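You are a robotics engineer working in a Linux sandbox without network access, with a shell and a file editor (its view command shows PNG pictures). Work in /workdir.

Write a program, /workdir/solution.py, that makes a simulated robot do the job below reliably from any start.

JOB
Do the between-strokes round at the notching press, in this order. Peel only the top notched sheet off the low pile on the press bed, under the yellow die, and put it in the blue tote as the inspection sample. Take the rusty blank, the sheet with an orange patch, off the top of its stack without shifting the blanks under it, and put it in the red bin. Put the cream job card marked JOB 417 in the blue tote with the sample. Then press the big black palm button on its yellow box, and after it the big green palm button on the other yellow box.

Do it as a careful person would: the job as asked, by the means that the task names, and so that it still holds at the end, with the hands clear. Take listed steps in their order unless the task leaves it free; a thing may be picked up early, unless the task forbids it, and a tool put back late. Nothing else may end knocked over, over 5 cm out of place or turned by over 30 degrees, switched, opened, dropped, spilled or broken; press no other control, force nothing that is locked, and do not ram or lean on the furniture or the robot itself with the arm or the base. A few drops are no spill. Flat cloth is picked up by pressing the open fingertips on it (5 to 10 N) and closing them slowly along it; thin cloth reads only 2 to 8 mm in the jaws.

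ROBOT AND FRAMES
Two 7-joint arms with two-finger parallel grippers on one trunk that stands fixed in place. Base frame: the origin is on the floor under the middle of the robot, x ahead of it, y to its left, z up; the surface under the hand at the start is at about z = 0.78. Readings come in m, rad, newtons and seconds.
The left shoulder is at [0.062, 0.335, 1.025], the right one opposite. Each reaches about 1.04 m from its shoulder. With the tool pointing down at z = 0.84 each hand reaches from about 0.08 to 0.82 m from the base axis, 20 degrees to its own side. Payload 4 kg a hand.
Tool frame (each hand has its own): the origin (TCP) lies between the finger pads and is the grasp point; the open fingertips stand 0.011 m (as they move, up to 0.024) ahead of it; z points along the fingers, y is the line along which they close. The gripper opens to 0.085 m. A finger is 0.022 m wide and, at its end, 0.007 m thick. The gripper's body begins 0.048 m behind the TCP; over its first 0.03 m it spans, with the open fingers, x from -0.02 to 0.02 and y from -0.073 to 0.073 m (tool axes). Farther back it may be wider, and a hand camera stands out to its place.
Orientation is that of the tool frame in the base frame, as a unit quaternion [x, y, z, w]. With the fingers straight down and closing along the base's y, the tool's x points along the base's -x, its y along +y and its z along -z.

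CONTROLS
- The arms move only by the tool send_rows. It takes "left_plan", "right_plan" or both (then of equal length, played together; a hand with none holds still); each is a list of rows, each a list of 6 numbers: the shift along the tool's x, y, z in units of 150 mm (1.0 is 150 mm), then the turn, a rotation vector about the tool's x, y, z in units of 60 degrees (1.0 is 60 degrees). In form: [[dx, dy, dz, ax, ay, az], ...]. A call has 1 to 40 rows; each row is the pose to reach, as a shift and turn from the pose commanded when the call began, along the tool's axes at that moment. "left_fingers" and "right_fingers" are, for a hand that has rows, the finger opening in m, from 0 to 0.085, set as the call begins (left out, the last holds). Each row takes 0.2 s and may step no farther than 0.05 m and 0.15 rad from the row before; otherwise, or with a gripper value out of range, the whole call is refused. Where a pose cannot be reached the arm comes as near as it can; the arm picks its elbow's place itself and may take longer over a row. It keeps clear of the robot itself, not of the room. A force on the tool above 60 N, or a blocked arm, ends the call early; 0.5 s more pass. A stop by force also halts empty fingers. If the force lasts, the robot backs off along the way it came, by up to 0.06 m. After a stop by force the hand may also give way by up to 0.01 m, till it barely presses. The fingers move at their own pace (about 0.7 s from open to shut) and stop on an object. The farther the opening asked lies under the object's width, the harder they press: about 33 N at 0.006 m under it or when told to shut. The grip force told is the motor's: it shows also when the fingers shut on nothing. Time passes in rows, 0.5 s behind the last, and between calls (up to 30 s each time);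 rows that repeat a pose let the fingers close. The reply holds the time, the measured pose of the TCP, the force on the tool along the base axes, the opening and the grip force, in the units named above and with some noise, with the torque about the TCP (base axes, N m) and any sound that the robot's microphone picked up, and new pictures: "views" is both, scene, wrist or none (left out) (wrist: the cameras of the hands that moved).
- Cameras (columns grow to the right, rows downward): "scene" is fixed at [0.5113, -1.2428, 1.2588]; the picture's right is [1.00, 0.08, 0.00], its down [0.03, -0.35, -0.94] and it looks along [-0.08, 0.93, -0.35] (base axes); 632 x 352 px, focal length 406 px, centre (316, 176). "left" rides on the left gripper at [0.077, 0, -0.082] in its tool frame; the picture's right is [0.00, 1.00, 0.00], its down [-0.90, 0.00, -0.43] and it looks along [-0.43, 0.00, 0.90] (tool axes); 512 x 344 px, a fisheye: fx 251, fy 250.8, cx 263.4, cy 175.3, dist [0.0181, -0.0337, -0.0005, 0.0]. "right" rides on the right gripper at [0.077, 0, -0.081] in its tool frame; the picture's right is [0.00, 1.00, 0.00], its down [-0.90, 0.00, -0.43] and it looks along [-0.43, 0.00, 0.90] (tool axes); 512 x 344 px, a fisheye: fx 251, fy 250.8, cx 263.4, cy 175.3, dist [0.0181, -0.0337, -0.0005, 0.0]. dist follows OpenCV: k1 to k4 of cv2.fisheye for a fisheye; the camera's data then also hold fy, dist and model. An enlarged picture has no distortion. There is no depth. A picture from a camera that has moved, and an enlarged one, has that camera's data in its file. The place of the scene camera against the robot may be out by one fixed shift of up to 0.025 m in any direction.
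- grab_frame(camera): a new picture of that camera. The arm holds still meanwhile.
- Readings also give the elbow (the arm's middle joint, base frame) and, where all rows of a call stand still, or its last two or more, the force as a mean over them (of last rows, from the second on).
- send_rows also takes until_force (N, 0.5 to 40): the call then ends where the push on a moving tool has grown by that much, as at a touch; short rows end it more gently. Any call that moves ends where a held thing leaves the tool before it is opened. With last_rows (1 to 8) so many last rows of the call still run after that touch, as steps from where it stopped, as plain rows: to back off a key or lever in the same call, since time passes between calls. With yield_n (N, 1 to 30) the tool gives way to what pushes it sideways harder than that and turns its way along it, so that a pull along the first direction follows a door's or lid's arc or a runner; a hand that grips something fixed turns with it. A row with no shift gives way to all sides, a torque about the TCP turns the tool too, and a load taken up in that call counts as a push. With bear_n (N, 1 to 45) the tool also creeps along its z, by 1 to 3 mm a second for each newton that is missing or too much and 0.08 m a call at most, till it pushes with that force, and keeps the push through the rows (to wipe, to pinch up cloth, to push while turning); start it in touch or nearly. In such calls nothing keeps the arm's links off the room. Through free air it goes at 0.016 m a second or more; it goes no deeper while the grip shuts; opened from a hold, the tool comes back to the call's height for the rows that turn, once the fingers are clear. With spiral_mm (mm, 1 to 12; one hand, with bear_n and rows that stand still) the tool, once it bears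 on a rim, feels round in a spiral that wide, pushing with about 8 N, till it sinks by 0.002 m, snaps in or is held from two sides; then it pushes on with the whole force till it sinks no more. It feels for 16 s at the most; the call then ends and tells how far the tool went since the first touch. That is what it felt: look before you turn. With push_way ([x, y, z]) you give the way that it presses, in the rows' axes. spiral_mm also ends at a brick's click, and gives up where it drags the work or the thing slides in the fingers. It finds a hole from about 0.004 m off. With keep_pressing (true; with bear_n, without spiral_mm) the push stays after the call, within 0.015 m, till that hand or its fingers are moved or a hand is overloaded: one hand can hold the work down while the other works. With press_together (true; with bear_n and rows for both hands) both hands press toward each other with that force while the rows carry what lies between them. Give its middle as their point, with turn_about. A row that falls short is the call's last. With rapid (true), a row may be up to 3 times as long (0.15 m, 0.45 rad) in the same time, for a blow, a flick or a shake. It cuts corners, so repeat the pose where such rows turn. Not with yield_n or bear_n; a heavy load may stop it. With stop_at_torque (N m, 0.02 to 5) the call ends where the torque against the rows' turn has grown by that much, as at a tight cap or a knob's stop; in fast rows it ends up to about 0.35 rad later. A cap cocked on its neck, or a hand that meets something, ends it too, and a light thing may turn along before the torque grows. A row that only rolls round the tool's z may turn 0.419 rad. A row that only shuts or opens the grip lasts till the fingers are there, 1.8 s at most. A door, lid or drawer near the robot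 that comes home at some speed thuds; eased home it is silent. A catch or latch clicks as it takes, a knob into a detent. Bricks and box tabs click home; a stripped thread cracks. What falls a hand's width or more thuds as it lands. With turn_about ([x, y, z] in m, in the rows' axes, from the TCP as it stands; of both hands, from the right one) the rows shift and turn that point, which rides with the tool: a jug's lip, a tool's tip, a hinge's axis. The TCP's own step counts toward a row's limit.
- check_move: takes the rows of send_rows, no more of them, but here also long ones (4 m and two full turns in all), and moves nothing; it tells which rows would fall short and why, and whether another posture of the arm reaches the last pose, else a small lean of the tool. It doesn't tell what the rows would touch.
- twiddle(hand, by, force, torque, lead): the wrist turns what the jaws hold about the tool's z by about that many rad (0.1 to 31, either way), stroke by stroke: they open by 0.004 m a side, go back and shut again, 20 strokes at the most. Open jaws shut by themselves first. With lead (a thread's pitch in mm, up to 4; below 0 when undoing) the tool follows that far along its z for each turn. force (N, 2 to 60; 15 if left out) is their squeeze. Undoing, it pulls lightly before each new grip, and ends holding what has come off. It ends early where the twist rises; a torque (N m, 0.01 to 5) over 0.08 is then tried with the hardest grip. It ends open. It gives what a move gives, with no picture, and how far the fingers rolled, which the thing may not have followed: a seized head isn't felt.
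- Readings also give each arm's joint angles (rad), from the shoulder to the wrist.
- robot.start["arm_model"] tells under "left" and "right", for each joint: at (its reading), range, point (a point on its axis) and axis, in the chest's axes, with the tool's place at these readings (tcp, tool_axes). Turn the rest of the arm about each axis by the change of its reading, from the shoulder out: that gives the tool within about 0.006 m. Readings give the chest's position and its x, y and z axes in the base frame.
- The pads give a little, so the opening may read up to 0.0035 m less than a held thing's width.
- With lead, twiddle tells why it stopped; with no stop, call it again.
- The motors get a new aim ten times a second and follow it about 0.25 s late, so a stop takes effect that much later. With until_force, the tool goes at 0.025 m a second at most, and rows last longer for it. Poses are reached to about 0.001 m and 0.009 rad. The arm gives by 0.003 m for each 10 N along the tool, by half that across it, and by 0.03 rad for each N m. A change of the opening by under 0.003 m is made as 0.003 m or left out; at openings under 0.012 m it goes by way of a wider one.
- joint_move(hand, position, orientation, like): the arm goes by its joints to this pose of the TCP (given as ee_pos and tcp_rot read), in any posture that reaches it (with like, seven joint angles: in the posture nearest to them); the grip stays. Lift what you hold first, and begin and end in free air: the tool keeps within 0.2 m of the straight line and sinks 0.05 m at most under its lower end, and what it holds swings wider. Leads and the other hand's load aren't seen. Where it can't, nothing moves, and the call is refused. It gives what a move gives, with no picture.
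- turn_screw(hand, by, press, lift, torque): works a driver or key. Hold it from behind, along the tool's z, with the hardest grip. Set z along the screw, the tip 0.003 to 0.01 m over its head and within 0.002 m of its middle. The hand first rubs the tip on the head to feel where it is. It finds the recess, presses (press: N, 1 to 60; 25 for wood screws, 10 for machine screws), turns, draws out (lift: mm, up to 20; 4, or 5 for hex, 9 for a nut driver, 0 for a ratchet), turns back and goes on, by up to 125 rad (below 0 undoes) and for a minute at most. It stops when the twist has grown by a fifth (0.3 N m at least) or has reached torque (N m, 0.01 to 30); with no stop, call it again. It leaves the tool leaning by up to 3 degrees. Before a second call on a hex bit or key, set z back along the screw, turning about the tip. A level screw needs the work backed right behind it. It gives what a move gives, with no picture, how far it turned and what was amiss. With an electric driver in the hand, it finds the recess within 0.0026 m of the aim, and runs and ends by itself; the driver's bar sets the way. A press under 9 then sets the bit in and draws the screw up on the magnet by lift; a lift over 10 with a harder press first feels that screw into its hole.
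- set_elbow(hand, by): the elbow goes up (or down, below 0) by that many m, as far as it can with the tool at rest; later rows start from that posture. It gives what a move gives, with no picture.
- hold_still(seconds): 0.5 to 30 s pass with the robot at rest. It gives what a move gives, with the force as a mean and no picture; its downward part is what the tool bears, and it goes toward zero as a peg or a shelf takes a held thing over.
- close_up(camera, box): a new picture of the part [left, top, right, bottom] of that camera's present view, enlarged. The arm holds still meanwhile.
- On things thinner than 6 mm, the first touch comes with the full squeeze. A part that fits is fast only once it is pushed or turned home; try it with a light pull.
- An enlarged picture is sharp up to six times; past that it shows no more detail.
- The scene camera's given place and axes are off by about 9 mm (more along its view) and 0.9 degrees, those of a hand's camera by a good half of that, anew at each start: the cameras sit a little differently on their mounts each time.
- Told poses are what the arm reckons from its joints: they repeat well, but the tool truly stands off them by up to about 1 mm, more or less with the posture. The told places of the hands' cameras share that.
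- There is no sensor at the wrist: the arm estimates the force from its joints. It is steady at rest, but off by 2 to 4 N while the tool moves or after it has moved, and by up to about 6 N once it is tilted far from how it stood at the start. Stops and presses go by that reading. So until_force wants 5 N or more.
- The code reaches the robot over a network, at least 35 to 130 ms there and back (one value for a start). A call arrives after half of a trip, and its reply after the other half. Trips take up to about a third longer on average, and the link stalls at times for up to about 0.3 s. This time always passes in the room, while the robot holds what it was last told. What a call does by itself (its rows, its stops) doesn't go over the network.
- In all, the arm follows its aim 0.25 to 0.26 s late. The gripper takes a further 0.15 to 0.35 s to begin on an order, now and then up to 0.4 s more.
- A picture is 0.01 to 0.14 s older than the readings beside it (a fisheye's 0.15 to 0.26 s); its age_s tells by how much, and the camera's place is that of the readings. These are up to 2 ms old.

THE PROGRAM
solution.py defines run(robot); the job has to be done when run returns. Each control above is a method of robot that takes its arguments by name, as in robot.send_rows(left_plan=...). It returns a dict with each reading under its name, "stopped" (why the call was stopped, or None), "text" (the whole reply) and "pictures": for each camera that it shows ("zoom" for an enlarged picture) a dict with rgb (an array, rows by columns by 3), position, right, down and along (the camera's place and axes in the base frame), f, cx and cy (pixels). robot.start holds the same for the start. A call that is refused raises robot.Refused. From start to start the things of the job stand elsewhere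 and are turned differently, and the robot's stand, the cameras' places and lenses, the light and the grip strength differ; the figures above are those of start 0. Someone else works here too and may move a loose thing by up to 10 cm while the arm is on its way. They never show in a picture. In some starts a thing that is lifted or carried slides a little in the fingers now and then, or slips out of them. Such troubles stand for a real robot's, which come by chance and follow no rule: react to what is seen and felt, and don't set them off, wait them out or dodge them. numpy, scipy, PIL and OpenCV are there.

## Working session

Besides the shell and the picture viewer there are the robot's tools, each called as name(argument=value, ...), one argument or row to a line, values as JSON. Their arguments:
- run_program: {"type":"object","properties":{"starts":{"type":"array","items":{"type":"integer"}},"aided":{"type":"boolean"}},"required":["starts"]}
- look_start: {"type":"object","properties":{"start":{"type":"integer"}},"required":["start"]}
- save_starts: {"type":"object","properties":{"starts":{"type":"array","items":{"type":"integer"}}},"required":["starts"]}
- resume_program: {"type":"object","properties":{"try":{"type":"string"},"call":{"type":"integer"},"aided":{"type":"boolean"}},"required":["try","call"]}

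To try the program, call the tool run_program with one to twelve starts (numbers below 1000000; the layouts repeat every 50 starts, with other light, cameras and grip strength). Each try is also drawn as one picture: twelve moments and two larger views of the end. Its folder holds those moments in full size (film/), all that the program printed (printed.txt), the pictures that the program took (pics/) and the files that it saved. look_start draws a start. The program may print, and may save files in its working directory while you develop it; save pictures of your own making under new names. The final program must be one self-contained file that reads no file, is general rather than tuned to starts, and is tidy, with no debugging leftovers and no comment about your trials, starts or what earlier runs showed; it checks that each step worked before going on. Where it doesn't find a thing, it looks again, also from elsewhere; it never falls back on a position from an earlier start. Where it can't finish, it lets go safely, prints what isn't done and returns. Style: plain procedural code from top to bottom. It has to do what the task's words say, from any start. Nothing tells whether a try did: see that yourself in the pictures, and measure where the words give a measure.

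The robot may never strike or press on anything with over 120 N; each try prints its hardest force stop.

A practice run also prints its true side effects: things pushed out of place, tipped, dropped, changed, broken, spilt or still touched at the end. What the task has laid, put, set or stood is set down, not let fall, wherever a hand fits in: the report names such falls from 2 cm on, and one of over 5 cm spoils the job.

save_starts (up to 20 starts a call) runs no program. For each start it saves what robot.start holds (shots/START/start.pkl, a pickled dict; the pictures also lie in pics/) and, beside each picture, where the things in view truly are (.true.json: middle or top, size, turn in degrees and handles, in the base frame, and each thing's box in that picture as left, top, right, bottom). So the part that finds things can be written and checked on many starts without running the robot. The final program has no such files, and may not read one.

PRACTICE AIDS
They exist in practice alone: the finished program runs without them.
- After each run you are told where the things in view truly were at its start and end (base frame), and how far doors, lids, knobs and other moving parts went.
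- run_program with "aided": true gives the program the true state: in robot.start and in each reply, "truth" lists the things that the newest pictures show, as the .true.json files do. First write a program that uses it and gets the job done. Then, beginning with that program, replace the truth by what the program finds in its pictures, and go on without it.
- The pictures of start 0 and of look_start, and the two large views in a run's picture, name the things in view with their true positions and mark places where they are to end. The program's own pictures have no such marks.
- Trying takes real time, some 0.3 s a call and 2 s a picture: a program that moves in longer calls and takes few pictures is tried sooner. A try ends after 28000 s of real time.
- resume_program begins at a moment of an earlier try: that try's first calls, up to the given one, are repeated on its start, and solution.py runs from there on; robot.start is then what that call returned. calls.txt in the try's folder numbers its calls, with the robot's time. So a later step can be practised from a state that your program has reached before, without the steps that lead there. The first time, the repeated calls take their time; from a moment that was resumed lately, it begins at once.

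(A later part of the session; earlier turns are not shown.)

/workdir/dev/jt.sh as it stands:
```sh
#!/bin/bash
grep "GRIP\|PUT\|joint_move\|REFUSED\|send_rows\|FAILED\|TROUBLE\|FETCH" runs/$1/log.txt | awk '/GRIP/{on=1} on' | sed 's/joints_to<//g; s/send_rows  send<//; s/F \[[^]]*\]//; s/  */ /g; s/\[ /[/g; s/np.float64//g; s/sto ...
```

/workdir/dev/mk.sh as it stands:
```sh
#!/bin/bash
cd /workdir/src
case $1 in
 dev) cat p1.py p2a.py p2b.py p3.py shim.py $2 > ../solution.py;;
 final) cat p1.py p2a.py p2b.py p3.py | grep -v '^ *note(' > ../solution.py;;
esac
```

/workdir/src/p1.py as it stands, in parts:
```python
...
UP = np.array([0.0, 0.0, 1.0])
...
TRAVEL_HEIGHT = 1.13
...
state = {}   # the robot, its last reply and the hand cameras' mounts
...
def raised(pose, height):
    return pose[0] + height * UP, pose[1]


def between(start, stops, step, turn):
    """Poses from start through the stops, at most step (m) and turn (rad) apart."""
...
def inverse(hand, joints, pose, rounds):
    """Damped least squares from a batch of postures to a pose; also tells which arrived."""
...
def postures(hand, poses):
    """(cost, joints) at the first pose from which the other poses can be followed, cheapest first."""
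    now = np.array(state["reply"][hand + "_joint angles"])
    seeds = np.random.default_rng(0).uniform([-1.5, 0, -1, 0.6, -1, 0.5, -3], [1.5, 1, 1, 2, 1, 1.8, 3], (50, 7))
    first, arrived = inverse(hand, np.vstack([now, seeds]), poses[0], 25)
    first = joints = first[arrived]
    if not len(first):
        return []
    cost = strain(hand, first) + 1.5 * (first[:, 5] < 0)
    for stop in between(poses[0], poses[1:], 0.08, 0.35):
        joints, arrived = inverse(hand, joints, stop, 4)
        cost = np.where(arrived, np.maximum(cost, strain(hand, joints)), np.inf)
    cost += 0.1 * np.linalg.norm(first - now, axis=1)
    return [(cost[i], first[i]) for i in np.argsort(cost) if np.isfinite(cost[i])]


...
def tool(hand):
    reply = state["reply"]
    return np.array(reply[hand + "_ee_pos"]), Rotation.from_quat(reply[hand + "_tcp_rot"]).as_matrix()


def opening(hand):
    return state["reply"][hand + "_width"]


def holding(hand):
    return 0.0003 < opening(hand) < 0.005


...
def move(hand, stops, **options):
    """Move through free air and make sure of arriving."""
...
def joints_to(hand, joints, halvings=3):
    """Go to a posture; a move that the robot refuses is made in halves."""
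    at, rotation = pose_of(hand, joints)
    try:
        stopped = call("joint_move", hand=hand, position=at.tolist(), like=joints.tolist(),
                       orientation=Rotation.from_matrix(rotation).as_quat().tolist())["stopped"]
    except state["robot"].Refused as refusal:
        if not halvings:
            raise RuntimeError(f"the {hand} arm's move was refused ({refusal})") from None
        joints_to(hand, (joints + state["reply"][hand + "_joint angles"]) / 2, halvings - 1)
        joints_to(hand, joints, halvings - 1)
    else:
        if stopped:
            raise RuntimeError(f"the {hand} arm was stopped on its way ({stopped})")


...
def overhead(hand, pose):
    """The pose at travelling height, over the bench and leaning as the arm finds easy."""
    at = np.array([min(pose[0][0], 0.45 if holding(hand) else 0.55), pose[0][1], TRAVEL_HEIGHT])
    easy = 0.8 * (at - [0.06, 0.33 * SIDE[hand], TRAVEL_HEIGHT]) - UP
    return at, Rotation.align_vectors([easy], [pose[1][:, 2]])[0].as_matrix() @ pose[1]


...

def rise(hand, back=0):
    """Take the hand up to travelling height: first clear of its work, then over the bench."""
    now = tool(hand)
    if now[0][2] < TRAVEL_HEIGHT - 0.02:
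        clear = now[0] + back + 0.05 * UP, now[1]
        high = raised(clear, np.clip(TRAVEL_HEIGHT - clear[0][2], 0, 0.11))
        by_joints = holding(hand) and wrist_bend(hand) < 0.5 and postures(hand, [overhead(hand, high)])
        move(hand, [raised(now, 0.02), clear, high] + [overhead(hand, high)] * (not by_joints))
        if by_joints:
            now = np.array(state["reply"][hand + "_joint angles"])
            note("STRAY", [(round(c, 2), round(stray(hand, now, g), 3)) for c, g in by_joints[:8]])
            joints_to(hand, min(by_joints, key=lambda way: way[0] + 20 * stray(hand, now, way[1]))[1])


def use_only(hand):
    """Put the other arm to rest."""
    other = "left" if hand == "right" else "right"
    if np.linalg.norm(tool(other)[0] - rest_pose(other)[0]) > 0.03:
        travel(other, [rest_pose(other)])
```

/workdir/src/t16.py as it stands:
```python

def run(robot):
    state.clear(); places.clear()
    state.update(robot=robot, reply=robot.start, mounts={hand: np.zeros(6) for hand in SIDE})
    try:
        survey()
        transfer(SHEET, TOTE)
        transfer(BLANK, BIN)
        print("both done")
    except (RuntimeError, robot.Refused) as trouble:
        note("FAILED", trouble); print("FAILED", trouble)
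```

```bash
cd /workdir; cp backup/src_086/p1.py src/p1.py; python3 - <<'E'
s=open('src/p1.py').read()
old=s[s.index('def rise(hand, back=0):'):s.index('def use_only(hand):')]
new='''def glide(hand, stops):
    """Go through the stops by the joints, easing into a good posture for the last one."""
    poses, goals, joints = between(tool(hand), stops, 0.18, 1), postures(hand, stops[-1:]), posture(hand)
    for remaining, pose in zip(range(len(poses), 0, -1), poses if goals else []):
        joints = inverse(hand, joints[None] + (goals[0][1] - joints) / remaining, pose, 15)[0][0]
        joints_to(hand, joints)


def rise(hand, back=0):
    """Take the hand up to travelling height: first clear of its work, then over the bench."""
    now, (roll, bend) = tool(hand), posture(hand)[4:6]
    if now[0][2] < TRAVEL_HEIGHT - 0.02:
        clear = now[0] + back + 0.05 * UP, now[1]
        high = raised(clear, np.clip(TRAVEL_HEIGHT - clear[0][2], 0, 0.11))
        stops = [raised(now, 0.02), clear, high, overhead(hand, high)]
        # Rows that straighten the wrist may turn it over, and turning it back would swing a load far out.
        if holding(hand) and abs(bend) < 0.8 and bend * np.cos(roll) < 0.1:
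            move(hand, stops[:2], settle=0)
            glide(hand, stops[2:])
        else:
            move(hand, stops)


'''
s=s.replace(old,new)
s=s.replace('''def opening(hand):
''','''def posture(hand):
    return np.array(state["reply"][hand + "_joint angles"])


def opening(hand):
''')
s=s.replace('now = np.array(state["reply"][hand + "_joint angles"])','now = posture(hand)')
s=s.replace('(joints + state["reply"][hand + "_joint angles"]) / 2','(joints + posture(hand)) / 2')
open('src/p1.py','w').write(s)
E
grep -n "joint angles\|posture(" src/p1.py src/p2?.py src/p3.py; dev/mk.sh dev t16.py
```

```text
src/p1.py:241:    now = posture(hand)
src/p1.py:268:def posture(hand):
src/p1.py:269:    return np.array(state["reply"][hand + "_joint angles"])
src/p1.py:349:        joints_to(hand, (joints + posture(hand)) / 2, halvings - 1)
src/p1.py:368:    now = posture(hand)
src/p1.py:402:    poses, goals, joints = between(tool(hand), stops, 0.18, 1), postures(hand, stops[-1:]), posture(hand)
src/p1.py:410:    now, (roll, bend) = tool(hand), posture(hand)[4:6]
```

run_program(
  starts=[357,383,375,332,328,319],
  aided=true,
)

```text
start 357: the program ran to its end; ended at 286 s after 122 calls; force stops 0; side effects: none; picture: runs/093_start357/film.png
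truly, at the start (base frame, m): notched sheet middle [0.819, -0.103, 0.787], turned -77.0 degrees; dispatch tote middle [0.328, -0.309, 0.84], turned 105.0 degrees; rusty blank middle [0.702, 0.334, 0.88], turned -90.0 degrees; reject bin middle [0.373, 0.321, 0.842], turned 170.0 degrees; job card middle [0.3, 0.019, 0.811], turned -90.0 degrees; black palm button middle [0.535, 0.08, 0.849], slid to -0.0 (shut 0.0, open 0.006); green palm button middle [0.535, -0.3, 0.849], slid to -0.0 (shut 0.0, open 0.006); sanding block middle [0.3, 0.019, 0.795], turned -90.0 degrees; counter reset button middle [0.515, 0.255, 0.852], slid to -0.0 (shut 0.0, open 0.005); mode selector middle [0.53, 0.35, 0.854], turned to 0.0 degrees (shut 0.0, open 60.0)
truly, at the end (base frame, m): notched sheet middle [0.314, -0.223, 0.784], turned 102.0 degrees; dispatch tote middle [0.331, -0.219, 0.84], turned 103.0 degrees; rusty blank middle [0.365, 0.321, 0.784], turned -99.0 degrees; reject bin middle [0.373, 0.321, 0.843], turned 170.0 degrees; job card middle [0.3, 0.019, 0.811], turned -90.0 degrees; black palm button middle [0.535, 0.08, 0.849], slid to -0.0 (shut 0.0, open 0.006); green palm button middle [0.535, -0.3, 0.849], slid to -0.0 (shut 0.0, open 0.006); counter reset button middle [0.515, 0.255, 0.852], slid to -0.0 (shut 0.0, open 0.005); mode selector middle [0.53, 0.35, 0.854], turned to 0.0 degrees (shut 0.0, open 60.0); stop button middle [0.52, 0.415, 0.852], slid to -0.0 (shut 0.0, open 0.005); mains isolator middle [0.43, -0.78, 0.863], turned to 90.0 degrees (shut 0.0, open 90.0); start button middle [0.52, 0.465, 0.852], slid to -0.0 (shut 0.0, open 0.005); emergency stop knob middle [0.535, 0.53, 0.869], slid to 0.0 (shut 0.0, open 0.008); steel blank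 middle [0.702, 0.334, 0.879], turned -91.0 degrees; steel blank middle [0.701, 0.334, 0.879], turned -91.0 degrees; steel blank middle [0.701, 0.334, 0.878], turned -91.0 degrees
truly, parts that move: black palm button slides from 0 (shut) to 6 (open) mm: -0 at the start, -0 to -0 on the way, -0 at the end; green palm button slides from 0 (shut) to 6 (open) mm: -0 at the start, -0 to -0 on the way, -0 at the end; counter reset button slides from 0 (shut) to 5 (open) mm: -0 at the start, -0 to -0 on the way, -0 at the end; mode selector turns from 0 (shut) to 60 (open) degrees: 0 at the start, 0 to 0 on the way, 0 at the end; stop button slides from 0 (shut) to 5 (open) mm: -0 at the start, -0 to -0 on the way, -0 at the end; emergency stop knob slides from 0 (shut) to 8 (open) mm: 0 at the start, 0 to 0 on the way, 0 at the end; start button slides from 0 (shut) to 5 (open) mm: -0 at the start, -0 to -0 on the way, -0 at the end; mains isolator turns from 0 (shut) to 90 (open) degrees: 90 at the start, 90 to 90 on the way, 90 at the end
both done

start 383: the program ran to its end; ended at 311 s after 132 calls; force stops 0; side effects: none; picture: runs/093_start383/film.png
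truly, at the start (base frame, m): notched sheet middle [0.819, -0.103, 0.787], turned -77.0 degrees; dispatch tote middle [0.34, -0.269, 0.84], turned -90.0 degrees; rusty blank middle [0.702, 0.334, 0.88], turned -90.0 degrees; reject bin middle [0.316, 0.37, 0.842], turned 59.0 degrees; job card middle [0.3, 0.061, 0.811], turned -90.0 degrees; black palm button middle [0.535, 0.08, 0.849], slid to -0.0 (shut 0.0, open 0.006); green palm button middle [0.535, -0.3, 0.849], slid to -0.0 (shut 0.0, open 0.006); sanding block middle [0.3, 0.061, 0.795], turned -90.0 degrees; counter reset button middle [0.515, 0.255, 0.852], slid to -0.0 (shut 0.0, open 0.005); mode selector middle [0.53, 0.35, 0.854], turned to 0.0 degrees (shut 0.0, open 60.0)
truly, at the end (base frame, m): notched sheet middle [0.321, -0.269, 0.784], turned 90.0 degrees; dispatch tote middle [0.34, -0.269, 0.84], turned -90.0 degrees; rusty blank middle [0.312, 0.367, 0.784], turned 149.0 degrees; reject bin middle [0.316, 0.37, 0.843], turned 59.0 degrees; job card middle [0.3, 0.061, 0.811], turned -90.0 degrees; black palm button middle [0.535, 0.08, 0.849], slid to -0.0 (shut 0.0, open 0.006); green palm button middle [0.535, -0.3, 0.849], slid to -0.0 (shut 0.0, open 0.006); mains isolator middle [0.43, -0.78, 0.863], turned to 90.0 degrees (shut 0.0, open 90.0); stop button middle [0.52, 0.415, 0.852], slid to -0.0 (shut 0.0, open 0.005); mode selector middle [0.53, 0.35, 0.854], turned to 0.0 degrees (shut 0.0, open 60.0); start button middle [0.52, 0.465, 0.852], slid to -0.0 (shut 0.0, open 0.005); counter reset button middle [0.515, 0.255, 0.852], slid to -0.0 (shut 0.0, open 0.005); emergency stop knob middle [0.535, 0.53, 0.869], slid to 0.0 (shut 0.0, open 0.008)
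truly, parts that move: black palm button slides from 0 (shut) to 6 (open) mm: -0 at the start, -0 to -0 on the way, -0 at the end; green palm button slides from 0 (shut) to 6 (open) mm: -0 at the start, -0 to -0 on the way, -0 at the end; counter reset button slides from 0 (shut) to 5 (open) mm: -0 at the start, -0 to -0 on the way, -0 at the end; mode selector turns from 0 (shut) to 60 (open) degrees: 0 at the start, 0 to 0 on the way, 0 at the end; stop button slides from 0 (shut) to 5 (open) mm: -0 at the start, -0 to -0 on the way, -0 at the end; emergency stop knob slides from 0 (shut) to 8 (open) mm: 0 at the start, 0 to 0 on the way, 0 at the end; start button slides from 0 (shut) to 5 (open) mm: -0 at the start, -0 to -0 on the way, -0 at the end; mains isolator turns from 0 (shut) to 90 (open) degrees: 90 at the start, 90 to 90 on the way, 90 at the end
both done

start 375: the program ran to its end; ended at 279 s after 126 calls; force stops 0; side effects: none; picture: runs/093_start375/film.png
truly, at the start (base frame, m): notched sheet middle [0.819, -0.153, 0.787], turned -77.0 degrees; dispatch tote middle [0.34, -0.318, 0.84], turned 167.0 degrees; rusty blank middle [0.702, 0.284, 0.88], turned -90.0 degrees; reject bin middle [0.377, 0.136, 0.843], turned 24.0 degrees; job card middle [0.343, -0.09, 0.811], turned -90.0 degrees; black palm button middle [0.535, 0.03, 0.849], slid to -0.0 (shut 0.0, open 0.006); green palm button middle [0.535, -0.35, 0.849], slid to -0.0 (shut 0.0, open 0.006); counter reset button middle [0.515, 0.205, 0.852], slid to -0.0 (shut 0.0, open 0.005); mode selector middle [0.53, 0.3, 0.854], turned to 0.0 degrees (shut 0.0, open 60.0); sanding block middle [0.343, -0.09, 0.795], turned -90.0 degrees; stop button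 middle [0.52, 0.365, 0.852], slid to -0.0 (shut 0.0, open 0.005)
truly, at the end (base frame, m): notched sheet middle [0.341, -0.303, 0.784], turned -14.0 degrees; dispatch tote middle [0.34, -0.318, 0.84], turned 167.0 degrees; rusty blank middle [0.379, 0.139, 0.784], turned -66.0 degrees; reject bin middle [0.377, 0.136, 0.843], turned 24.0 degrees; job card middle [0.343, -0.09, 0.811], turned -90.0 degrees; black palm button middle [0.535, 0.03, 0.849], slid to -0.0 (shut 0.0, open 0.006); green palm button middle [0.535, -0.35, 0.849], slid to -0.0 (shut 0.0, open 0.006); counter reset button middle [0.515, 0.205, 0.852], slid to -0.0 (shut 0.0, open 0.005); mode selector middle [0.53, 0.3, 0.854], turned to 0.0 degrees (shut 0.0, open 60.0); mains isolator middle [0.43, -0.83, 0.863], turned to 90.0 degrees (shut 0.0, open 90.0); sanding block middle [0.343, -0.09, 0.795], turned -90.0 degrees; stop button middle [0.52, 0.365, 0.852], slid to -0.0 (shut 0.0, open 0.005)
truly, parts that move: black palm button slides from 0 (shut) to 6 (open) mm: -0 at the start, -0 to -0 on the way, -0 at the end; green palm button slides from 0 (shut) to 6 (open) mm: -0 at the start, -0 to -0 on the way, -0 at the end; counter reset button slides from 0 (shut) to 5 (open) mm: -0 at the start, -0 to -0 on the way, -0 at the end; mode selector turns from 0 (shut) to 60 (open) degrees: 0 at the start, 0 to 0 on the way, 0 at the end; stop button slides from 0 (shut) to 5 (open) mm: -0 at the start, -0 to -0 on the way, -0 at the end; start button slides from 0 (shut) to 5 (open) mm: -0 at the start, -0 to -0 on the way, -0 at the end; emergency stop knob slides from 0 (shut) to 8 (open) mm: 0 at the start, 0 to 0 on the way, 0 at the end; mains isolator turns from 0 (shut) to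 90 (open) degrees: 90 at the start, 90 to 90 on the way, 90 at the end
both done

start 332: the program ran to its end; ended at 444 s after 184 calls; force stops 0; side effects: blank stained was dropped, not set down; rusty blank was let fall 9 cm into its place; picture: runs/093_start332/film.png
truly, at the start (base frame, m): notched sheet middle [0.819, -0.103, 0.787], turned -77.0 degrees; dispatch tote middle [0.347, -0.556, 0.84], turned 128.0 degrees; rusty blank middle [0.702, 0.334, 0.88], turned -90.0 degrees; reject bin middle [0.368, 0.18, 0.843], turned 9.0 degrees; job card middle [0.3, -0.226, 0.811], turned -90.0 degrees; black palm button middle [0.535, 0.08, 0.849], slid to -0.0 (shut 0.0, open 0.006); green palm button middle [0.535, -0.3, 0.849], slid to -0.0 (shut 0.0, open 0.006); counter reset button middle [0.515, 0.255, 0.852], slid to -0.0 (shut 0.0, open 0.005); mode selector middle [0.53, 0.35, 0.854], turned to 0.0 degrees (shut 0.0, open 60.0); sanding block middle [0.3, -0.226, 0.795], turned -90.0 degrees; steel blank middle [0.702, 0.334, 0.879], turned -91.0 degrees; steel blank middle [0.702, 0.334, 0.878], turned -91.0 degrees; steel blank middle [0.701, 0.335, 0.875], turned -92.0 degrees; steel blank middle [0.702, 0.336, 0.876], turned -91.0 degrees
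truly, at the end (base frame, m): notched sheet middle [0.329, -0.566, 0.784], turned 128.0 degrees; dispatch tote middle [0.347, -0.556, 0.84], turned 128.0 degrees; rusty blank middle [0.538, 0.211, 0.841], turned -117.0 degrees; reject bin middle [0.362, 0.179, 0.843], turned 9.0 degrees; job card middle [0.3, -0.226, 0.811], turned -90.0 degrees; black palm button middle [0.535, 0.08, 0.849], slid to -0.0 (shut 0.0, open 0.006); green palm button middle [0.535, -0.3, 0.849], slid to -0.0 (shut 0.0, open 0.006); mains isolator middle [0.43, -0.78, 0.863], turned to 90.0 degrees (shut 0.0, open 90.0); big spanner middle [0.255, 0.774, 0.785], turned -88.0 degrees; marker pen middle [0.35, 0.75, 0.789], turned -82.0 degrees; emergency stop knob middle [0.535, 0.53, 0.869], slid to 0.0 (shut 0.0, open 0.008)
truly, parts that move: black palm button slides from 0 (shut) to 6 (open) mm: -0 at the start, -0 to -0 on the way, -0 at the end; green palm button slides from 0 (shut) to 6 (open) mm: -0 at the start, -0 to -0 on the way, -0 at the end; counter reset button slides from 0 (shut) to 5 (open) mm: -0 at the start, -0 to -0 on the way, -0 at the end; mode selector turns from 0 (shut) to 60 (open) degrees: 0 at the start, 0 to 0 on the way, 0 at the end; stop button slides from 0 (shut) to 5 (open) mm: -0 at the start, -0 to -0 on the way, -0 at the end; start button slides from 0 (shut) to 5 (open) mm: -0 at the start, -0 to -0 on the way, -0 at the end; emergency stop knob slides from 0 (shut) to 8 (open) mm: 0 at the start, 0 to 0 on the way, 0 at the end; mains isolator turns from 0 (shut) to 90 (open) degrees: 90 at the start, 90 to 90 on the way, 90 at the end
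FAILED the fallen rusty blank cannot be slid to the bench's edge

start 328: the program ran to its end; ended at 275 s after 126 calls; force stops 0; side effects: none; picture: runs/093_start328/film.png
truly, at the start (base frame, m): notched sheet middle [0.869, -0.203, 0.787], turned -77.0 degrees; dispatch tote middle [0.402, -0.673, 0.84], turned 63.0 degrees; rusty blank middle [0.752, 0.234, 0.88], turned -90.0 degrees; reject bin middle [0.355, -0.013, 0.843], turned 174.0 degrees; job card middle [0.35, -0.319, 0.811], turned -90.0 degrees; black palm button middle [0.585, -0.02, 0.849], slid to -0.0 (shut 0.0, open 0.006); green palm button middle [0.585, -0.4, 0.849], slid to -0.0 (shut 0.0, open 0.006); counter reset button middle [0.565, 0.155, 0.852], slid to -0.0 (shut 0.0, open 0.005); mode selector middle [0.58, 0.25, 0.854], turned to 0.0 degrees (shut 0.0, open 60.0); sanding block middle [0.35, -0.319, 0.795], turned -90.0 degrees
truly, at the end (base frame, m): notched sheet middle [0.417, -0.679, 0.784], turned -115.0 degrees; dispatch tote middle [0.402, -0.673, 0.84], turned 63.0 degrees; rusty blank middle [0.358, -0.012, 0.784], turned -96.0 degrees; reject bin middle [0.355, -0.013, 0.843], turned 175.0 degrees; job card middle [0.35, -0.319, 0.811], turned -90.0 degrees; black palm button middle [0.585, -0.02, 0.849], slid to -0.0 (shut 0.0, open 0.006); green palm button middle [0.585, -0.4, 0.849], slid to -0.0 (shut 0.0, open 0.006); counter reset button middle [0.565, 0.155, 0.852], slid to -0.0 (shut 0.0, open 0.005); mains isolator middle [0.48, -0.88, 0.863], turned to 90.0 degrees (shut 0.0, open 90.0)
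truly, parts that move: black palm button slides from 0 (shut) to 6 (open) mm: -0 at the start, -0 to -0 on the way, -0 at the end; green palm button slides from 0 (shut) to 6 (open) mm: -0 at the start, -0 to -0 on the way, -0 at the end; counter reset button slides from 0 (shut) to 5 (open) mm: -0 at the start, -0 to -0 on the way, -0 at the end; mode selector turns from 0 (shut) to 60 (open) degrees: 0 at the start, 0 to 0 on the way, 0 at the end; stop button slides from 0 (shut) to 5 (open) mm: -0 at the start, -0 to -0 on the way, -0 at the end; start button slides from 0 (shut) to 5 (open) mm: -0 at the start, -0 to -0 on the way, -0 at the end; emergency stop knob slides from 0 (shut) to 8 (open) mm: 0 at the start, 0 to 0 on the way, 0 at the end; mains isolator turns from 0 (shut) to 90 (open) degrees: 90 at the start, 90 to 90 on the way, 90 at the end
both done

start 319: the program ran to its end; ended at 310 s after 130 calls; force stops 0; side effects: none; picture: runs/093_start319/film.png
truly, at the start (base frame, m): notched sheet middle [0.819, -0.103, 0.787], turned -77.0 degrees; dispatch tote middle [0.354, -0.439, 0.84], turned 9.0 degrees; rusty blank middle [0.702, 0.334, 0.88], turned -90.0 degrees; reject bin middle [0.3, 0.01, 0.842], turned -2.0 degrees; job card middle [0.3, -0.208, 0.811], turned -90.0 degrees; black palm button middle [0.535, 0.08, 0.849], slid to -0.0 (shut 0.0, open 0.006); green palm button middle [0.535, -0.3, 0.849], slid to -0.0 (shut 0.0, open 0.006); counter reset button middle [0.515, 0.255, 0.852], slid to -0.0 (shut 0.0, open 0.005); mode selector middle [0.53, 0.35, 0.854], turned to 0.0 degrees (shut 0.0, open 60.0); sanding block middle [0.3, -0.208, 0.795], turned -90.0 degrees; stop button middle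 [0.52, 0.415, 0.852], slid to -0.0 (shut 0.0, open 0.005); steel blank middle [0.702, 0.334, 0.879], turned -91.0 degrees; steel blank middle [0.702, 0.334, 0.878], turned -91.0 degrees; steel blank middle [0.701, 0.335, 0.875], turned -92.0 degrees; steel blank middle [0.702, 0.336, 0.876], turned -91.0 degrees; strapped blank bundle middle [0.703, 0.336, 0.859], turned -92.0 degrees
truly, at the end (base frame, m): notched sheet middle [0.358, -0.457, 0.784], turned -172.0 degrees; dispatch tote middle [0.354, -0.439, 0.84], turned 9.0 degrees; rusty blank middle [0.301, 0.009, 0.784], turned -93.0 degrees; reject bin middle [0.301, 0.01, 0.843], turned -2.0 degrees; job card middle [0.3, -0.208, 0.811], turned -90.0 degrees; black palm button middle [0.535, 0.08, 0.849], slid to -0.0 (shut 0.0, open 0.006); green palm button middle [0.535, -0.3, 0.849], slid to -0.0 (shut 0.0, open 0.006); mains isolator middle [0.43, -0.78, 0.863], turned to 90.0 degrees (shut 0.0, open 90.0)
truly, parts that move: black palm button slides from 0 (shut) to 6 (open) mm: -0 at the start, -0 to -0 on the way, -0 at the end; green palm button slides from 0 (shut) to 6 (open) mm: -0 at the start, -0 to -0 on the way, -0 at the end; counter reset button slides from 0 (shut) to 5 (open) mm: -0 at the start, -0 to -0 on the way, -0 at the end; mode selector turns from 0 (shut) to 60 (open) degrees: 0 at the start, 0 to 0 on the way, 0 at the end; stop button slides from 0 (shut) to 5 (open) mm: -0 at the start, -0 to -0 on the way, -0 at the end; start button slides from 0 (shut) to 5 (open) mm: -0 at the start, -0 to -0 on the way, -0 at the end; emergency stop knob slides from 0 (shut) to 8 (open) mm: 0 at the start, 0 to 0 on the way, 0 at the end; mains isolator turns from 0 (shut) to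 90 (open) degrees: 90 at the start, 90 to 90 on the way, 90 at the end
both done
```

```bash
cd /workdir; for s in 357 383 375 332 328 319; do echo == $s; dev/jt.sh 093_start$s | grep -A10 "pinch_up<transfer.* w 0.000[5-9]" | grep -v "set_down\|^--" | cut -c1-140; done
```

```text
== 357
 69 167.2 r pinch_up<transfer [0.7541 -0.1186 0.8577] w 0.0009 26.9 [0.13 0.85 -0.31 1.69 2.4 0.36 -0.76] 
 70 168.3 r move<rise [0.7344 -0.1233 0.9077] w 0.0009 26.2 [0.18 0.71 -0.22 1.74 2.3 0.26 -0.72] 
 71 172.4 r joint_move glide<rise [0.7342 -0.1229 1.0179] w 0.0009 26.0 [0.07 0.56 -0.4 1.62 1.2 0.3 0.42] 
 72 175.8 r joint_move glide<rise [0.5923 -0.1233 1.074 ] w 0.0009 26.3 [0.07 0.27 -0.42 1.66 0.3 0.65 1.19] 
 73 178.0 r joint_move glide<rise [0.45 -0.1225 1.1301] w 0.0009 26.2 [0.42 0.06 -0.07 1.58 0.01 1.16 1.34] 
PUT 3 62 True [2.63, 2.83, 3.27, 3.72, 3.92, 4.17]
 74 187.7 r joint_move travel<hover [0.3058 -0.2217 1.1703] w 0.0009 26.6 [0.42 0.02 0.04 1.46 -0.03 1.84 -1.72] 
104 248.4 l pinch_up<transfer [0.6362 0.2965 0.9464] w 0.0009 26.3 [-0.28 0.49 -0.5 2.17 -0.62 -0.48 -0.93] 
105 249.4 l move<rise [0.6356 0.2967 0.9965] w 0.0009 26.5 [-0.22 0.34 -0.4 2.11 -0.78 -0.29 -0.81] 
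106 252.7 l joint_move glide<rise [0.6362 0.2964 1.1064] w 0.0009 26.7 [0.52 0.13 0.48 1.94 -0. 0.17 -1.64] 
107 255.1 l joint_move glide<rise [0.5433 0.2963 1.1179] w 0.0009 26.0 [0.44 -0. 0.34 1.81 0.06 0.74 -1.69] 
108 257.2 l joint_move glide<rise [0.4501 0.2965 1.1294] w 0.0009 26.8 [0.09 -0.04 0. 1.67 0. 1.2 -1.64] 
PUT 3 78 True [2.15, 2.91, 3.11, 3.2, 3.22, 3.84, 3.89, 4.09]
109 258.9 l joint_move travel<hover [0.371 0.2821 1.1702] w 0.0009 26.8 [0.12 -0.12 -0.02 1.59 -0.01 1.5 -1.55] 
112 265.2 l joint_move look_from<search [0.3199 0.3193 1.1699] w 0.0009 26.4 [0.1 -0.26 0.03 1.69 0.02 1.53 -0.06] 
115 271.7 l joint_move travel<hover [0.3725 0.2828 1.1698] w 0.0009 26.2 [0.08 -0.12 -0.05 1.59 -0.01 1.5 -1.54] 
== 383
 70 171.6 r pinch_up<transfer [0.7516 -0.1178 0.8584] w 0.0009 17.6 [0.17 0.84 -0.26 1.7 2.46 0.34 -0.84] 
 71 173.0 r move<rise [0.7323 -0.122 0.908 ] w 0.0009 17.4 [0.22 0.7 -0.18 1.75 2.34 0.25 -0.78] 
 72 177.3 r joint_move glide<rise [0.7316 -0.122 1.0184] w 0.0009 17.7 [0.09 0.55 -0.38 1.64 1.22 0.29 0.4 ] 
 73 180.7 r joint_move glide<rise [0.5908 -0.1221 1.0742] w 0.0009 17.8 [0.09 0.26 -0.4 1.66 0.3 0.65 1.19] 
 74 183.0 r joint_move glide<rise [0.4496 -0.1223 1.1301] w 0.0009 17.6 [0.41 0.06 -0.08 1.58 0. 1.16 1.35] 
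PUT 1 62 True [2.62, 2.82, 3.4, 3.69, 3.89, 4.32]
 75 193.0 r joint_move travel<hover [0.3135 -0.265 1.1705] w 0.0009 18.0 [0.32 0. 0.12 1.48 -0.04 1.84 -1.8 ] 
117 275.8 l pinch_up<transfer [0.6401 0.2958 0.946 ] w 0.0009 17.3 [-0.34 0.51 -0.58 2.16 -0.65 -0.51 -0.87] 
118 276.8 l move<rise [0.6401 0.2964 0.9975] w 0.0009 17.7 [-0.28 0.36 -0.47 2.1 -0.82 -0.32 -0.75] 
119 277.8 l move<rise [0.6398 0.2951 0.995 ] w 0.0009 17.9 [-0.28 0.37 -0.48 2.11 -0.81 -0.33 -0.75] 
120 281.2 l joint_move glide<rise [0.6397 0.2953 1.106 ] w 0.0009 17.8 [0.49 0.14 0.45 1.93 -0.04 0.17 -1.6 ] 
121 283.7 l joint_move glide<rise [0.5449 0.2954 1.1176] w 0.0009 18.2 [0.42 0. 0.33 1.81 0.05 0.73 -1.68] 
122 285.9 l joint_move glide<rise [0.4501 0.2959 1.1296] w 0.0009 18.3 [0.11 -0.04 0.03 1.67 0. 1.2 -1.64] 
PUT 1 70 True [2.66, 2.86, 2.87, 3.61, 3.81, 4.08, 4.91, 5.75]
123 294.1 l joint_move travel<hover [0.2792 0.3812 1.1702] w 0.0009 18.4 [-0.22 -0.12 0.13 1.58 -0.1 1.81 0.88] 
== 375
 76 176.3 r pinch_up<transfer [0.7546 -0.1688 0.8584] w 0.0009 19.2 [-0.14 0.9 -0.6 1.74 -0.81 -0.47 -0.49] 
 77 177.5 r move<rise [0.7347 -0.1742 0.9072] w 0.0009 18.5 [-0.14 0.76 -0.58 1.78 -0.96 -0.39 -0.4 ] 
 78 178.4 r move<rise [0.7352 -0.1731 0.9088] w 0.0009 18.8 [-0.15 0.77 -0.6 1.78 -0.94 -0.41 -0.43] 
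 79 181.2 r joint_move glide<rise [0.735 -0.173 1.0185] w 0.0009 18.7 [0.38 0.49 0.2 1.69 -0.58 0.12 -1.06] 
 80 183.7 r joint_move glide<rise [0.5923 -0.1735 1.0742] w 0.0009 18.6 [0.48 0.2 0.22 1.72 -0.06 0.63 -1.59] 
 81 186.0 r joint_move glide<rise [0.4496 -0.1732 1.1306] w 0.0009 18.9 [0.46 0.02 0.08 1.62 0. 1.18 -1.72] 
PUT 3 62 True [1.86, 2.02, 2.72, 2.92, 3.09, 3.29, 5.27, 5.36]
 82 191.4 r joint_move travel<hover [0.345 -0.2979 1.1697] w 0.0009 19.1 [-0.19 -0.09 -0.1 1.56 -0.18 1.64 -0.15] 
112 248.6 l pinch_up<transfer [0.6388 0.246 0.9464] w 0.0009 18.4 [0.02 0.47 -0.28 2.15 2.53 0.47 -1.06] 
113 249.6 l move<rise [0.6384 0.2454 0.9971] w 0.0009 19.2 [0.13 0.34 -0.12 2.1 2.37 0.29 -0.92] 
114 254.7 l joint_move glide<rise [0.6387 0.2457 1.1063] w 0.0009 19.2 [-0.04 0.17 -0.31 1.9 0.93 0.28 0.56] 
115 257.7 l joint_move glide<rise [0.5439 0.2462 1.1182] w 0.0009 18.8 [-0.08 0.03 -0.3 1.78 0.14 0.72 1.31] 
116 259.8 l joint_move glide<rise [0.4495 0.2459 1.1296] w 0.0009 18.2 [-0.09 -0.02 -0.28 1.65 -0.01 1.19 1.42] 
PUT 3 70 True [1.99, 2.19, 2.65, 2.85, 3.41, 3.73, 3.93, 4.85]
117 263.4 l joint_move travel<hover [0.3988 0.1031 1.1701] w 0.0009 18.7 [0.69 0.17 -0.03 1.29 0.16 1.61 0.45] 
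== 332
 69 168.5 r pinch_up<transfer [0.7531 -0.1178 0.8575] w 0.0007 36.5 [0.15 0.84 -0.28 1.7 2.45 0.34 -0.82] 
 70 169.8 r move<rise [0.7327 -0.1223 0.9071] w 0.0007 36.6 [0.2 0.7 -0.21 1.75 2.33 0.25 -0.76] 
 71 174.0 r joint_move glide<rise [0.7336 -0.1225 1.0175] w 0.0007 36.6 [0.07 0.55 -0.4 1.63 1.23 0.28 0.39] 
 72 177.4 r joint_move glide<rise [0.5918 -0.1223 1.0739] w 0.0007 36.2 [0.07 0.27 -0.43 1.66 0.32 0.66 1.17] 
 73 179.7 r joint_move glide<rise [0.4499 -0.1222 1.1298] w 0.0007 36.8 [0.45 0.06 -0.04 1.58 0. 1.16 1.34] 
PUT 1 62 True [2.1, 2.3, 2.87, 3.07, 4.03, 4.19, 4.23, 4.27]
 74 185.2 r joint_move travel<hover [0.3294 -0.5703 1.17 ] w 0.0007 36.3 [-0.45 0.14 0.17 1.32 0.15 1.72 -0.27] 
113 253.8 l pinch_up<transfer [0.6386 0.299 0.9464] w 0.0007 36.0 [-0.33 0.51 -0.55 2.17 -0.59 -0.51 -0.94] 
114 254.8 l move<rise [0.6375 0.2989 0.997 ] w 0.0007 36.2 [-0.28 0.36 -0.46 2.12 -0.73 -0.32 -0.83] 
115 257.9 l joint_move glide<rise [0.639 0.2988 1.1066] w 0.0007 36.3 [0.44 0.13 0.41 1.94 -0.05 0.15 -1.59] 
116 260.3 l joint_move glide<rise [0.5443 0.299 1.1185] w 0.0007 36.1 [0.38 -0. 0.29 1.82 0.05 0.72 -1.67] 
117 262.5 l joint_move glide<rise [0.4502 0.2989 1.1304] w 0.0007 36.5 [0.08 -0.03 -0. 1.67 0. 1.21 -1.64] 
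PUT 3 78 True [2.23, 2.47, 2.78, 2.98, 3.09, 3.13, 3.89, 4.09]
118 265.6 l joint_move travel<hover [0.384 0.1418 1.1704] w 0.0007 36.2 [0.58 0.05 -0.05 1.42 0.13 1.54 -2.38] 
121 272.9 l joint_move look_from<search [0.3205 0.1771 1.1703] w 0.0007 37.0 [0.56 -0.13 -0.05 1.59 0.09 1.54 -0.62] 
124 277.2 l joint_move travel<hover [0.3396 0.1673 1.1721] w 0.0 35.5 [0.51 -0.05 -0.09 1.51 0.08 1.58 -1.16] the held thing left the tool h
TROUBLE the left arm was stopped on its way (stopped (left hand): the held thing left the tool; the commanded pose is now the measured one)
127 280.6 l joint_move travel<seen_in [0.3672 0.1812 1.1045] w 0.0 35.4 [0.61 -0.14 -0.01 1.86 0.22 1.15 -0.69] 
== 328
 77 177.1 r pinch_up<transfer [0.804 -0.2183 0.8576] w 0.0008 17.4 [-0.21 0.95 -0.56 1.59 -0.84 -0.32 -0.36] 
 78 178.2 r move<rise [0.7841 -0.2227 0.907 ] w 0.0008 18.2 [-0.18 0.8 -0.48 1.64 -0.97 -0.22 -0.33] 
 79 180.8 r joint_move glide<rise [0.7848 -0.2219 1.0178] w 0.0008 17.3 [0.16 0.57 0.07 1.55 -0.62 0.19 -0.91] 
 80 183.0 r joint_move glide<rise [0.6177 -0.2227 1.0743] w 0.0008 17.4 [0.3 0.24 0.16 1.67 -0.13 0.66 -1.43] 
 81 185.3 r joint_move glide<rise [0.4499 -0.2228 1.1298] w 0.0008 18.1 [0.38 -0.02 0.12 1.66 0. 1.19 -1.61] 
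PUT 3 62 True [2.03, 2.09, 2.99, 3.12, 4.05, 4.25, 5.12, 5.32]
 82 188.1 r joint_move travel<hover [0.4204 -0.6819 1.1701] w 0.0008 17.6 [-0.5 0.36 0.51 1.07 -0.25 1.6 -1.13] 
112 246.9 l pinch_up<transfer [0.6911 0.1964 0.9462] w 0.0008 17.5 [0.23 0.55 -0.15 1.94 2.17 0.42 -0.82] 
113 247.9 l move<rise [0.691 0.1961 0.9961] w 0.0008 17.8 [0.42 0.45 0.12 1.89 1.89 0.24 -0.58] 
114 251.7 l joint_move glide<rise [0.6911 0.1964 1.1057] w 0.0008 18.1 [0.23 0.3 -0.14 1.7 0.95 0.41 0.45] 
115 254.4 l joint_move glide<rise [0.5702 0.1965 1.1183] w 0.0008 17.6 [0.21 0.12 -0.15 1.69 0.25 0.76 1.09] 
116 256.4 l joint_move glide<rise [0.4499 0.1961 1.1305] w 0.0008 17.9 [0.17 0.01 -0.16 1.63 0.01 1.18 1.27] 
PUT 1 70 True [2.13, 2.31, 3.18, 3.22, 3.25, 3.45, 4.85, 5.05]
117 259.2 l joint_move travel<hover [0.3583 -0.0498 1.1697] w 0.0008 18.1 [0.8 0.35 -0.31 1.06 0.25 1.64 0.61] 
== 319
 79 200.2 r pinch_up<transfer [0.7578 -0.1188 0.8577] w 0.0008 25.5 [0.15 0.85 -0.29 1.68 2.38 0.34 -0.75] 
 80 201.4 r move<rise [0.7379 -0.1232 0.9076] w 0.0008 25.6 [0.2 0.71 -0.21 1.73 2.28 0.25 -0.7 ] 
 81 205.7 r joint_move glide<rise [0.7385 -0.1232 1.0176] w 0.0008 25.1 [0.08 0.56 -0.4 1.61 1.21 0.31 0.41] 
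 82 209.1 r joint_move glide<rise [0.5933 -0.123 1.0737] w 0.0008 24.8 [0.09 0.27 -0.4 1.66 0.31 0.65 1.18] 
 83 211.3 r joint_move glide<rise [0.4499 -0.1229 1.1304] w 0.0008 25.5 [0.4 0.06 -0.09 1.58 0.01 1.16 1.34] 
PUT 3 62 True [1.81, 1.99, 2.32, 2.52, 3.28, 3.48, 6.17, 6.29]
 84 214.9 r joint_move travel<hover [0.3626 -0.4626 1.1704] w 0.0008 25.5 [0.02 -0.03 0.28 1.51 0.17 1.59 0.42] 
115 280.6 l pinch_up<transfer [0.6372 0.2969 0.946 ] w 0.0008 26.4 [0.57 0.48 0.62 2.2 0.41 -0.43 0.98] 
116 281.8 l move<rise [0.6371 0.2967 0.9978] w 0.0008 25.6 [0.56 0.34 0.58 2.14 0.48 -0.23 0.95] 
117 282.8 l move<rise [0.637 0.2964 0.9944] w 0.0008 25.7 [0.56 0.35 0.58 2.14 0.48 -0.25 0.96] 
118 285.0 l joint_move glide<rise [0.6366 0.2966 1.1059] w 0.0008 25.1 [0.32 0.13 0.25 1.93 0.23 0.18 1.27] 
119 287.5 l joint_move glide<rise [0.5435 0.2967 1.1182] w 0.0008 25.5 [0.27 0. 0.17 1.81 0.07 0.72 1.44] 
120 289.7 l joint_move glide<rise [0.4499 0.297 1.1301] w 0.0008 25.6 [0.26 -0.04 0.18 1.67 0.01 1.21 1.5 ] 
PUT 3 70 True [2.06, 2.24, 2.9, 3.1, 3.33, 3.82, 3.99, 4.19]
121 293.6 l joint_move travel<hover [0.3066 -0.0274 1.1697] w 0.0008 25.6 [0.88 0.23 -0.26 1.22 0.22 1.61 0.49] 
```

```bash
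cd /workdir; sed -n 1,215p src/p2b.py
```

```text
# ---------------------------------------------------------------- recognising things

def coloured(rgb, colour):
    red, green, blue = np.moveaxis(rgb, -1, 0)
    if colour == "blue":
        return blue > np.maximum(1.17 * red, 1.1 * green) + 6
    if colour == "red":
        return (red > 1.45 * green + 8) & (green < 1.35 * blue + 8)
    if colour == "yellow":
        return (np.minimum(red, green) > 1.17 * blue + 8) & (red > 0.9 * green) & (red < 1.35 * green + 5)
    if colour == "tan":
        return (red > 1.13 * blue + 8) & (green > 0.65 * red)
    if colour == "green":
        return green > np.maximum(1.1 * red, blue) + 5
    if colour == "orange":
        return (red > np.maximum(green, blue) + 14) & (blue > 0.5 * red) & (red > 110)
    neutral = np.ptp(rgb, axis=-1) < 0.22 * rgb.max(axis=-1) + 8
    if colour == "black":
        return neutral & (green < red + 10) & (green < 200)
    return neutral & (green > {"white": 150, "pale": 90}[colour])


def patches(view, colour):
    """Outlines, in pixels, of the picture's patches of one colour."""
    mask = (coloured(cv2.GaussianBlur(view["rgb"], (0, 0), 0.7), colour) * view["clear"]).astype(np.uint8)
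    return [line[:, 0] for line in cv2.findContours(mask, cv2.RETR_EXTERNAL, cv2.CHAIN_APPROX_NONE)[0]
            if cv2.contourArea(line) > 40]


def extents(view, block, pose):
    """How far the block's colour reaches, at least and at most, in each direction on the level of its top."""
    corners = np.array([[1, 1], [1, -1], [-1, -1], [-1, 1]]) / 2
    axes = turned(UP, pose[2])[:2, :2].T
    top, foot = [pose[:2] + corners * np.subtract(block[part], 2 * block["rounding"]) @ axes
                 for part in ("size", "foot")]
    eye = view["at"]
    foot = eye[:2] + (foot - eye[:2]) * (eye[2] - block["top"]) / (eye[2] - block["bottom"])
    whole = np.vstack([top, foot])
    return [(points @ DIRECTIONS).max(axis=0) + block["rounding"]
            for points in (whole if block is BUTTON_BOX else top, whole)]


def fit_block(view, block, pose, points, true_edge, own):
    """(quality, centre of the top, heading) of the block whose silhouette fits the outline points.

    Silhouettes are compared by how far they reach in each direction. Directions in which the
    outline is cut off by the fingers or the picture's border do not count, shaded sides only half.
    """
    for margin in (0.02, 0.008, 0):
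        if not own.any():
            return 0, None, None
        reach = points[own] @ DIRECTIONS
        seen, counts = reach.max(axis=0), true_edge[own][reach.argmax(axis=0)]
        fit = least_squares(lambda trial: (np.clip(seen, *extents(view, block, trial)) - seen) * counts, pose,
                            loss="cauchy", f_scale=0.003, x_scale=[0.01, 0.01, 5], max_nfev=20)
        pose = fit.x
        top, whole = extents(view, block, pose)
        own = (points @ DIRECTIONS - whole).max(axis=1) < margin
    merit = np.where(whole - top < 0.005, 2, 1.5) * np.exp(-(fit.fun / 0.005) ** 2) - 1
    return np.mean(counts * merit), np.r_[pose[:2], block["top"]], pose[2]


def blocks_in(view, block):
    """The best fit of the block to each patch of its colour that is about its size and on the bench."""
    lines = patches(view, block["colour"])
    pixels = np.concatenate(lines + [np.zeros((0, 2), int)])
    patch = np.repeat(np.arange(len(lines)), [len(line) for line in lines])
    points = on_level(view, pixels, block["top"])[:, :2]
    true_edge = cv2.erode(view["clear"], np.ones((5, 5)))[pixels[:, 1], pixels[:, 0]] > 0
    farthest = places["black"][0][0] + 0.03 if "black" in places else 0.75
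    fits = []
    for i in range(len(lines)):
        centre, sides, angle = cv2.minAreaRect(points[patch == i].astype(np.float32))
        share = np.prod(sides) / np.prod(block["size"])
        if 0.15 < centre[0] < farthest and abs(centre[1]) < 1 and (0.05 if block is CORK else 0.3) < share < 3:
            fits.append(max((fit_block(view, block, np.array([*centre, angle + turn]), points, true_edge, patch == i)
                             for turn in (0, 45, 90, 135)), key=lambda fit: fit[0]))
    return [fit for fit in fits if fit[0] > 0]


def edge_contrasts(view, centre, angle, size, reach):
    """Contrast along the near, far, right and left edge of a bright rectangle, for each shift in mm."""
    grid = level_grid(centre, angle, np.add(size, 2 * reach), 0.001)
    gray = cv2.GaussianBlur(sample(view, view["rgb"].mean(axis=2), grid), (0, 0), 1)
    along, across = np.gradient(gray) * (sample(view, view["clear"], grid) > 0.99)
    (n, m), span = np.round(np.multiply(size, 1000)).astype(int), round(2000 * reach) - 1
    edges = [(along, (m - 16, 1), 0, m // 2), (-along, (m - 16, 1), n, m // 2),
             (across, (1, n - 16), n // 2, 0), (-across, (1, n - 16), n // 2, m)]
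    return np.array([cv2.blur(np.sign(slope) * np.sqrt(np.abs(slope)), window)[i:i + span, j:j + span]
                     for slope, window, i, j in edges])


def fit_edges(view, centre, angle, size, weights, reach, turns):
    """(contrast of each edge, centre, heading) of the bright rectangle that fits best near a place."""
    best = (-np.inf,)
    for turn in turns:
        contrasts = edge_contrasts(view, centre, angle + turn, size, reach)
        score = np.tensordot(weights, contrasts, 1)
        i, j = np.add(np.unravel_index(score[1:-1, 1:-1].argmax(), score[1:-1, 1:-1].shape), 1)
        if score[i, j] > best[0]:
            shift = 0.001 * np.array([i + summit(*score[i - 1:i + 2, j]), j + summit(*score[i, j - 1:j + 2])]) - reach
            best = score[i, j], contrasts[:, i, j], centre + turned(UP, angle + turn)[:, :2] @ shift, angle + turn
    return best[1:]


def dome_colour(view, at):
    """The colour of the palm button on the yellow box at this place, if it is green or black."""
    rgb = sample(view, view["rgb"], level_grid(at * [1, 1, 0] + 0.853 * UP, 0, (0.02, 0.02), 0.002))
    return next((colour for colour in ("green", "black") if coloured(rgb, colour).mean() > 0.7), None)


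def brightness(view, at):
    """How bright the picture is about this place; in glare that nears the limit of 255, rust hardly shows."""
    return np.median(sample(view, view["raw"], level_grid(at, 0, (0.06, 0.06), 0.004)))


def blanks_in(view):
    """(quality, centre, heading) of each steel sheet at the stack's height that has an orange patch.

    Where glare hides the patch, the stack behind the control box is known by its outline alone.
    """
    spots, fits = [], []
    for line in patches(view, "orange"):
        patch = on_level(view, line, BLANK["top"])
        ring = patch.mean(axis=0) + 0.045 * heading(np.arange(0, 360, 10)).T
        if (0.02 < np.ptp(patch, axis=0).max() < 0.08
                and coloured(sample(view, view["rgb"], ring[None]), "pale").mean() > 0.85):
            spots.append(patch.mean(axis=0))
    if "black" in places:
        behind = places["black"][0] * [1, 1, 0] + [0.17, 0.25, BLANK["top"]]
        spots += [behind] if brightness(view, behind) > 240 else []
    for spot in spots:
        if np.linalg.norm(spot - view["at"]) < 0.7:
            contrasts, at, angle = fit_edges(view, spot, 0, BLANK["size"][::-1], (1, 1, 1, 1), 0.03, range(-90, 90, 3))
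            fits.append((contrasts.mean() / 6, at, angle + 90))
    return fits


def piles_in(view):
    """(quality, centre, heading) of the top sheet on the press bed, which lies beyond the two buttons."""
    if not {"black", "green"} <= set(places):
        return []
    bed = (places["black"][0] + places["green"][0]) / 2 * [1, 1, 0] + [0.28, 0, SHEET["top"]]
    if np.linalg.norm(bed - view["at"]) > 0.8:
        return []
    # The lower sheets fan out towards the robot, so the top one lies at the far end of the pile's outline.
    size = np.add(SHEET["size"][::-1], (0.014, 0.005))
    contrasts, at, angle = fit_edges(view, bed, 0, size, (1, 1, 1, 1), 0.05, range(-30, 31, 2))
    return [(contrasts.mean() / 4, at + 0.007 * heading(angle), angle + 90)]


def strays_in(view, flat):
    """(quality, centre, heading) of the flat if it lies on the stretch of bench below the camera."""
    middle = np.array([places["black"][0][0] - 0.12, view["at"][1], flat["top"]])
    contrasts, at, angle = fit_edges(view, middle, 0, flat["size"], (1, 1, 1, 1), 0.21, range(-90, 90, 3))
    note("STRAY", contrasts)
    return [(np.sort(contrasts)[:3].mean() / 4, at, angle)]


def fits_in(view, thing):
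    if thing is SHEET:
        return piles_in(view)
    if thing is BLANK:
        return blanks_in(view)
    return strays_in(view, thing) if "fallen" in thing else blocks_in(view, thing)


def remember(name, at, angle):
    """Note a thing's place, with its heading on the same half turn as before."""
    before = places.get(name, (at, angle))[1]
    places[name] = at, before + least_turn(angle - before)


def locate(views, things):
    """Note the places of those of the things that the views show well; returns their names."""
    found = set()
    for thing in things:
        best = {}
        for view in views:
            for quality, at, angle in fits_in(view, thing):
                name = dome_colour(view, at) if thing is BUTTON_BOX else thing["name"]
                if name and quality > best.get(name, (thing["least"],))[0]:
                    best[name] = quality, at, angle
        for name, (_, at, angle) in best.items():
            note("QUALITY", name, _)
            remember(name, at, angle)
        found |= set(best)
    return found


def masked(view, at, angle, size):
    """The view without what a level rectangle covers."""
    outline = project(view, level_grid(at, angle, size, 0.002)).reshape(-1, 2).astype(np.int32)
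    return dict(view, clear=cv2.fillConvexPoly(view["clear"].copy(), cv2.convexHull(outline), 0))


def find_flat(view, flat, angle, ends, reach=0.035, turn=12):
    """Measure the flat closely about where it is expected, by its sides and its near or far end or both."""
    at, angle, length, width = facing(flat, angle)
    contrasts, at, found = fit_edges(view, at, angle, (length, width), (*ends, 0.5, 0.5), reach,
                                     range(-turn, turn + 1))
    note("EDGES", contrasts)
    if np.max(ends * contrasts[:2]) < 2.2 or contrasts[2:].max() < 1:
        return False
    remember(flat["name"], at, places[flat["name"]][1] + found - angle)
    return True


def find_at_home(view, flat, angle):
    """Measure the flat where it lies squarely on its support; of a sheet only the far end is surely its own."""
    found = locate([view], [TOTE, BIN] + [SHEET] * (flat is SHEET))
    return find_flat(view, flat, angle, NEAR if flat is CARD else FAR, 0.015 if flat["name"] in found else 0.035)


def find_by_rust(view, home, angle):
```

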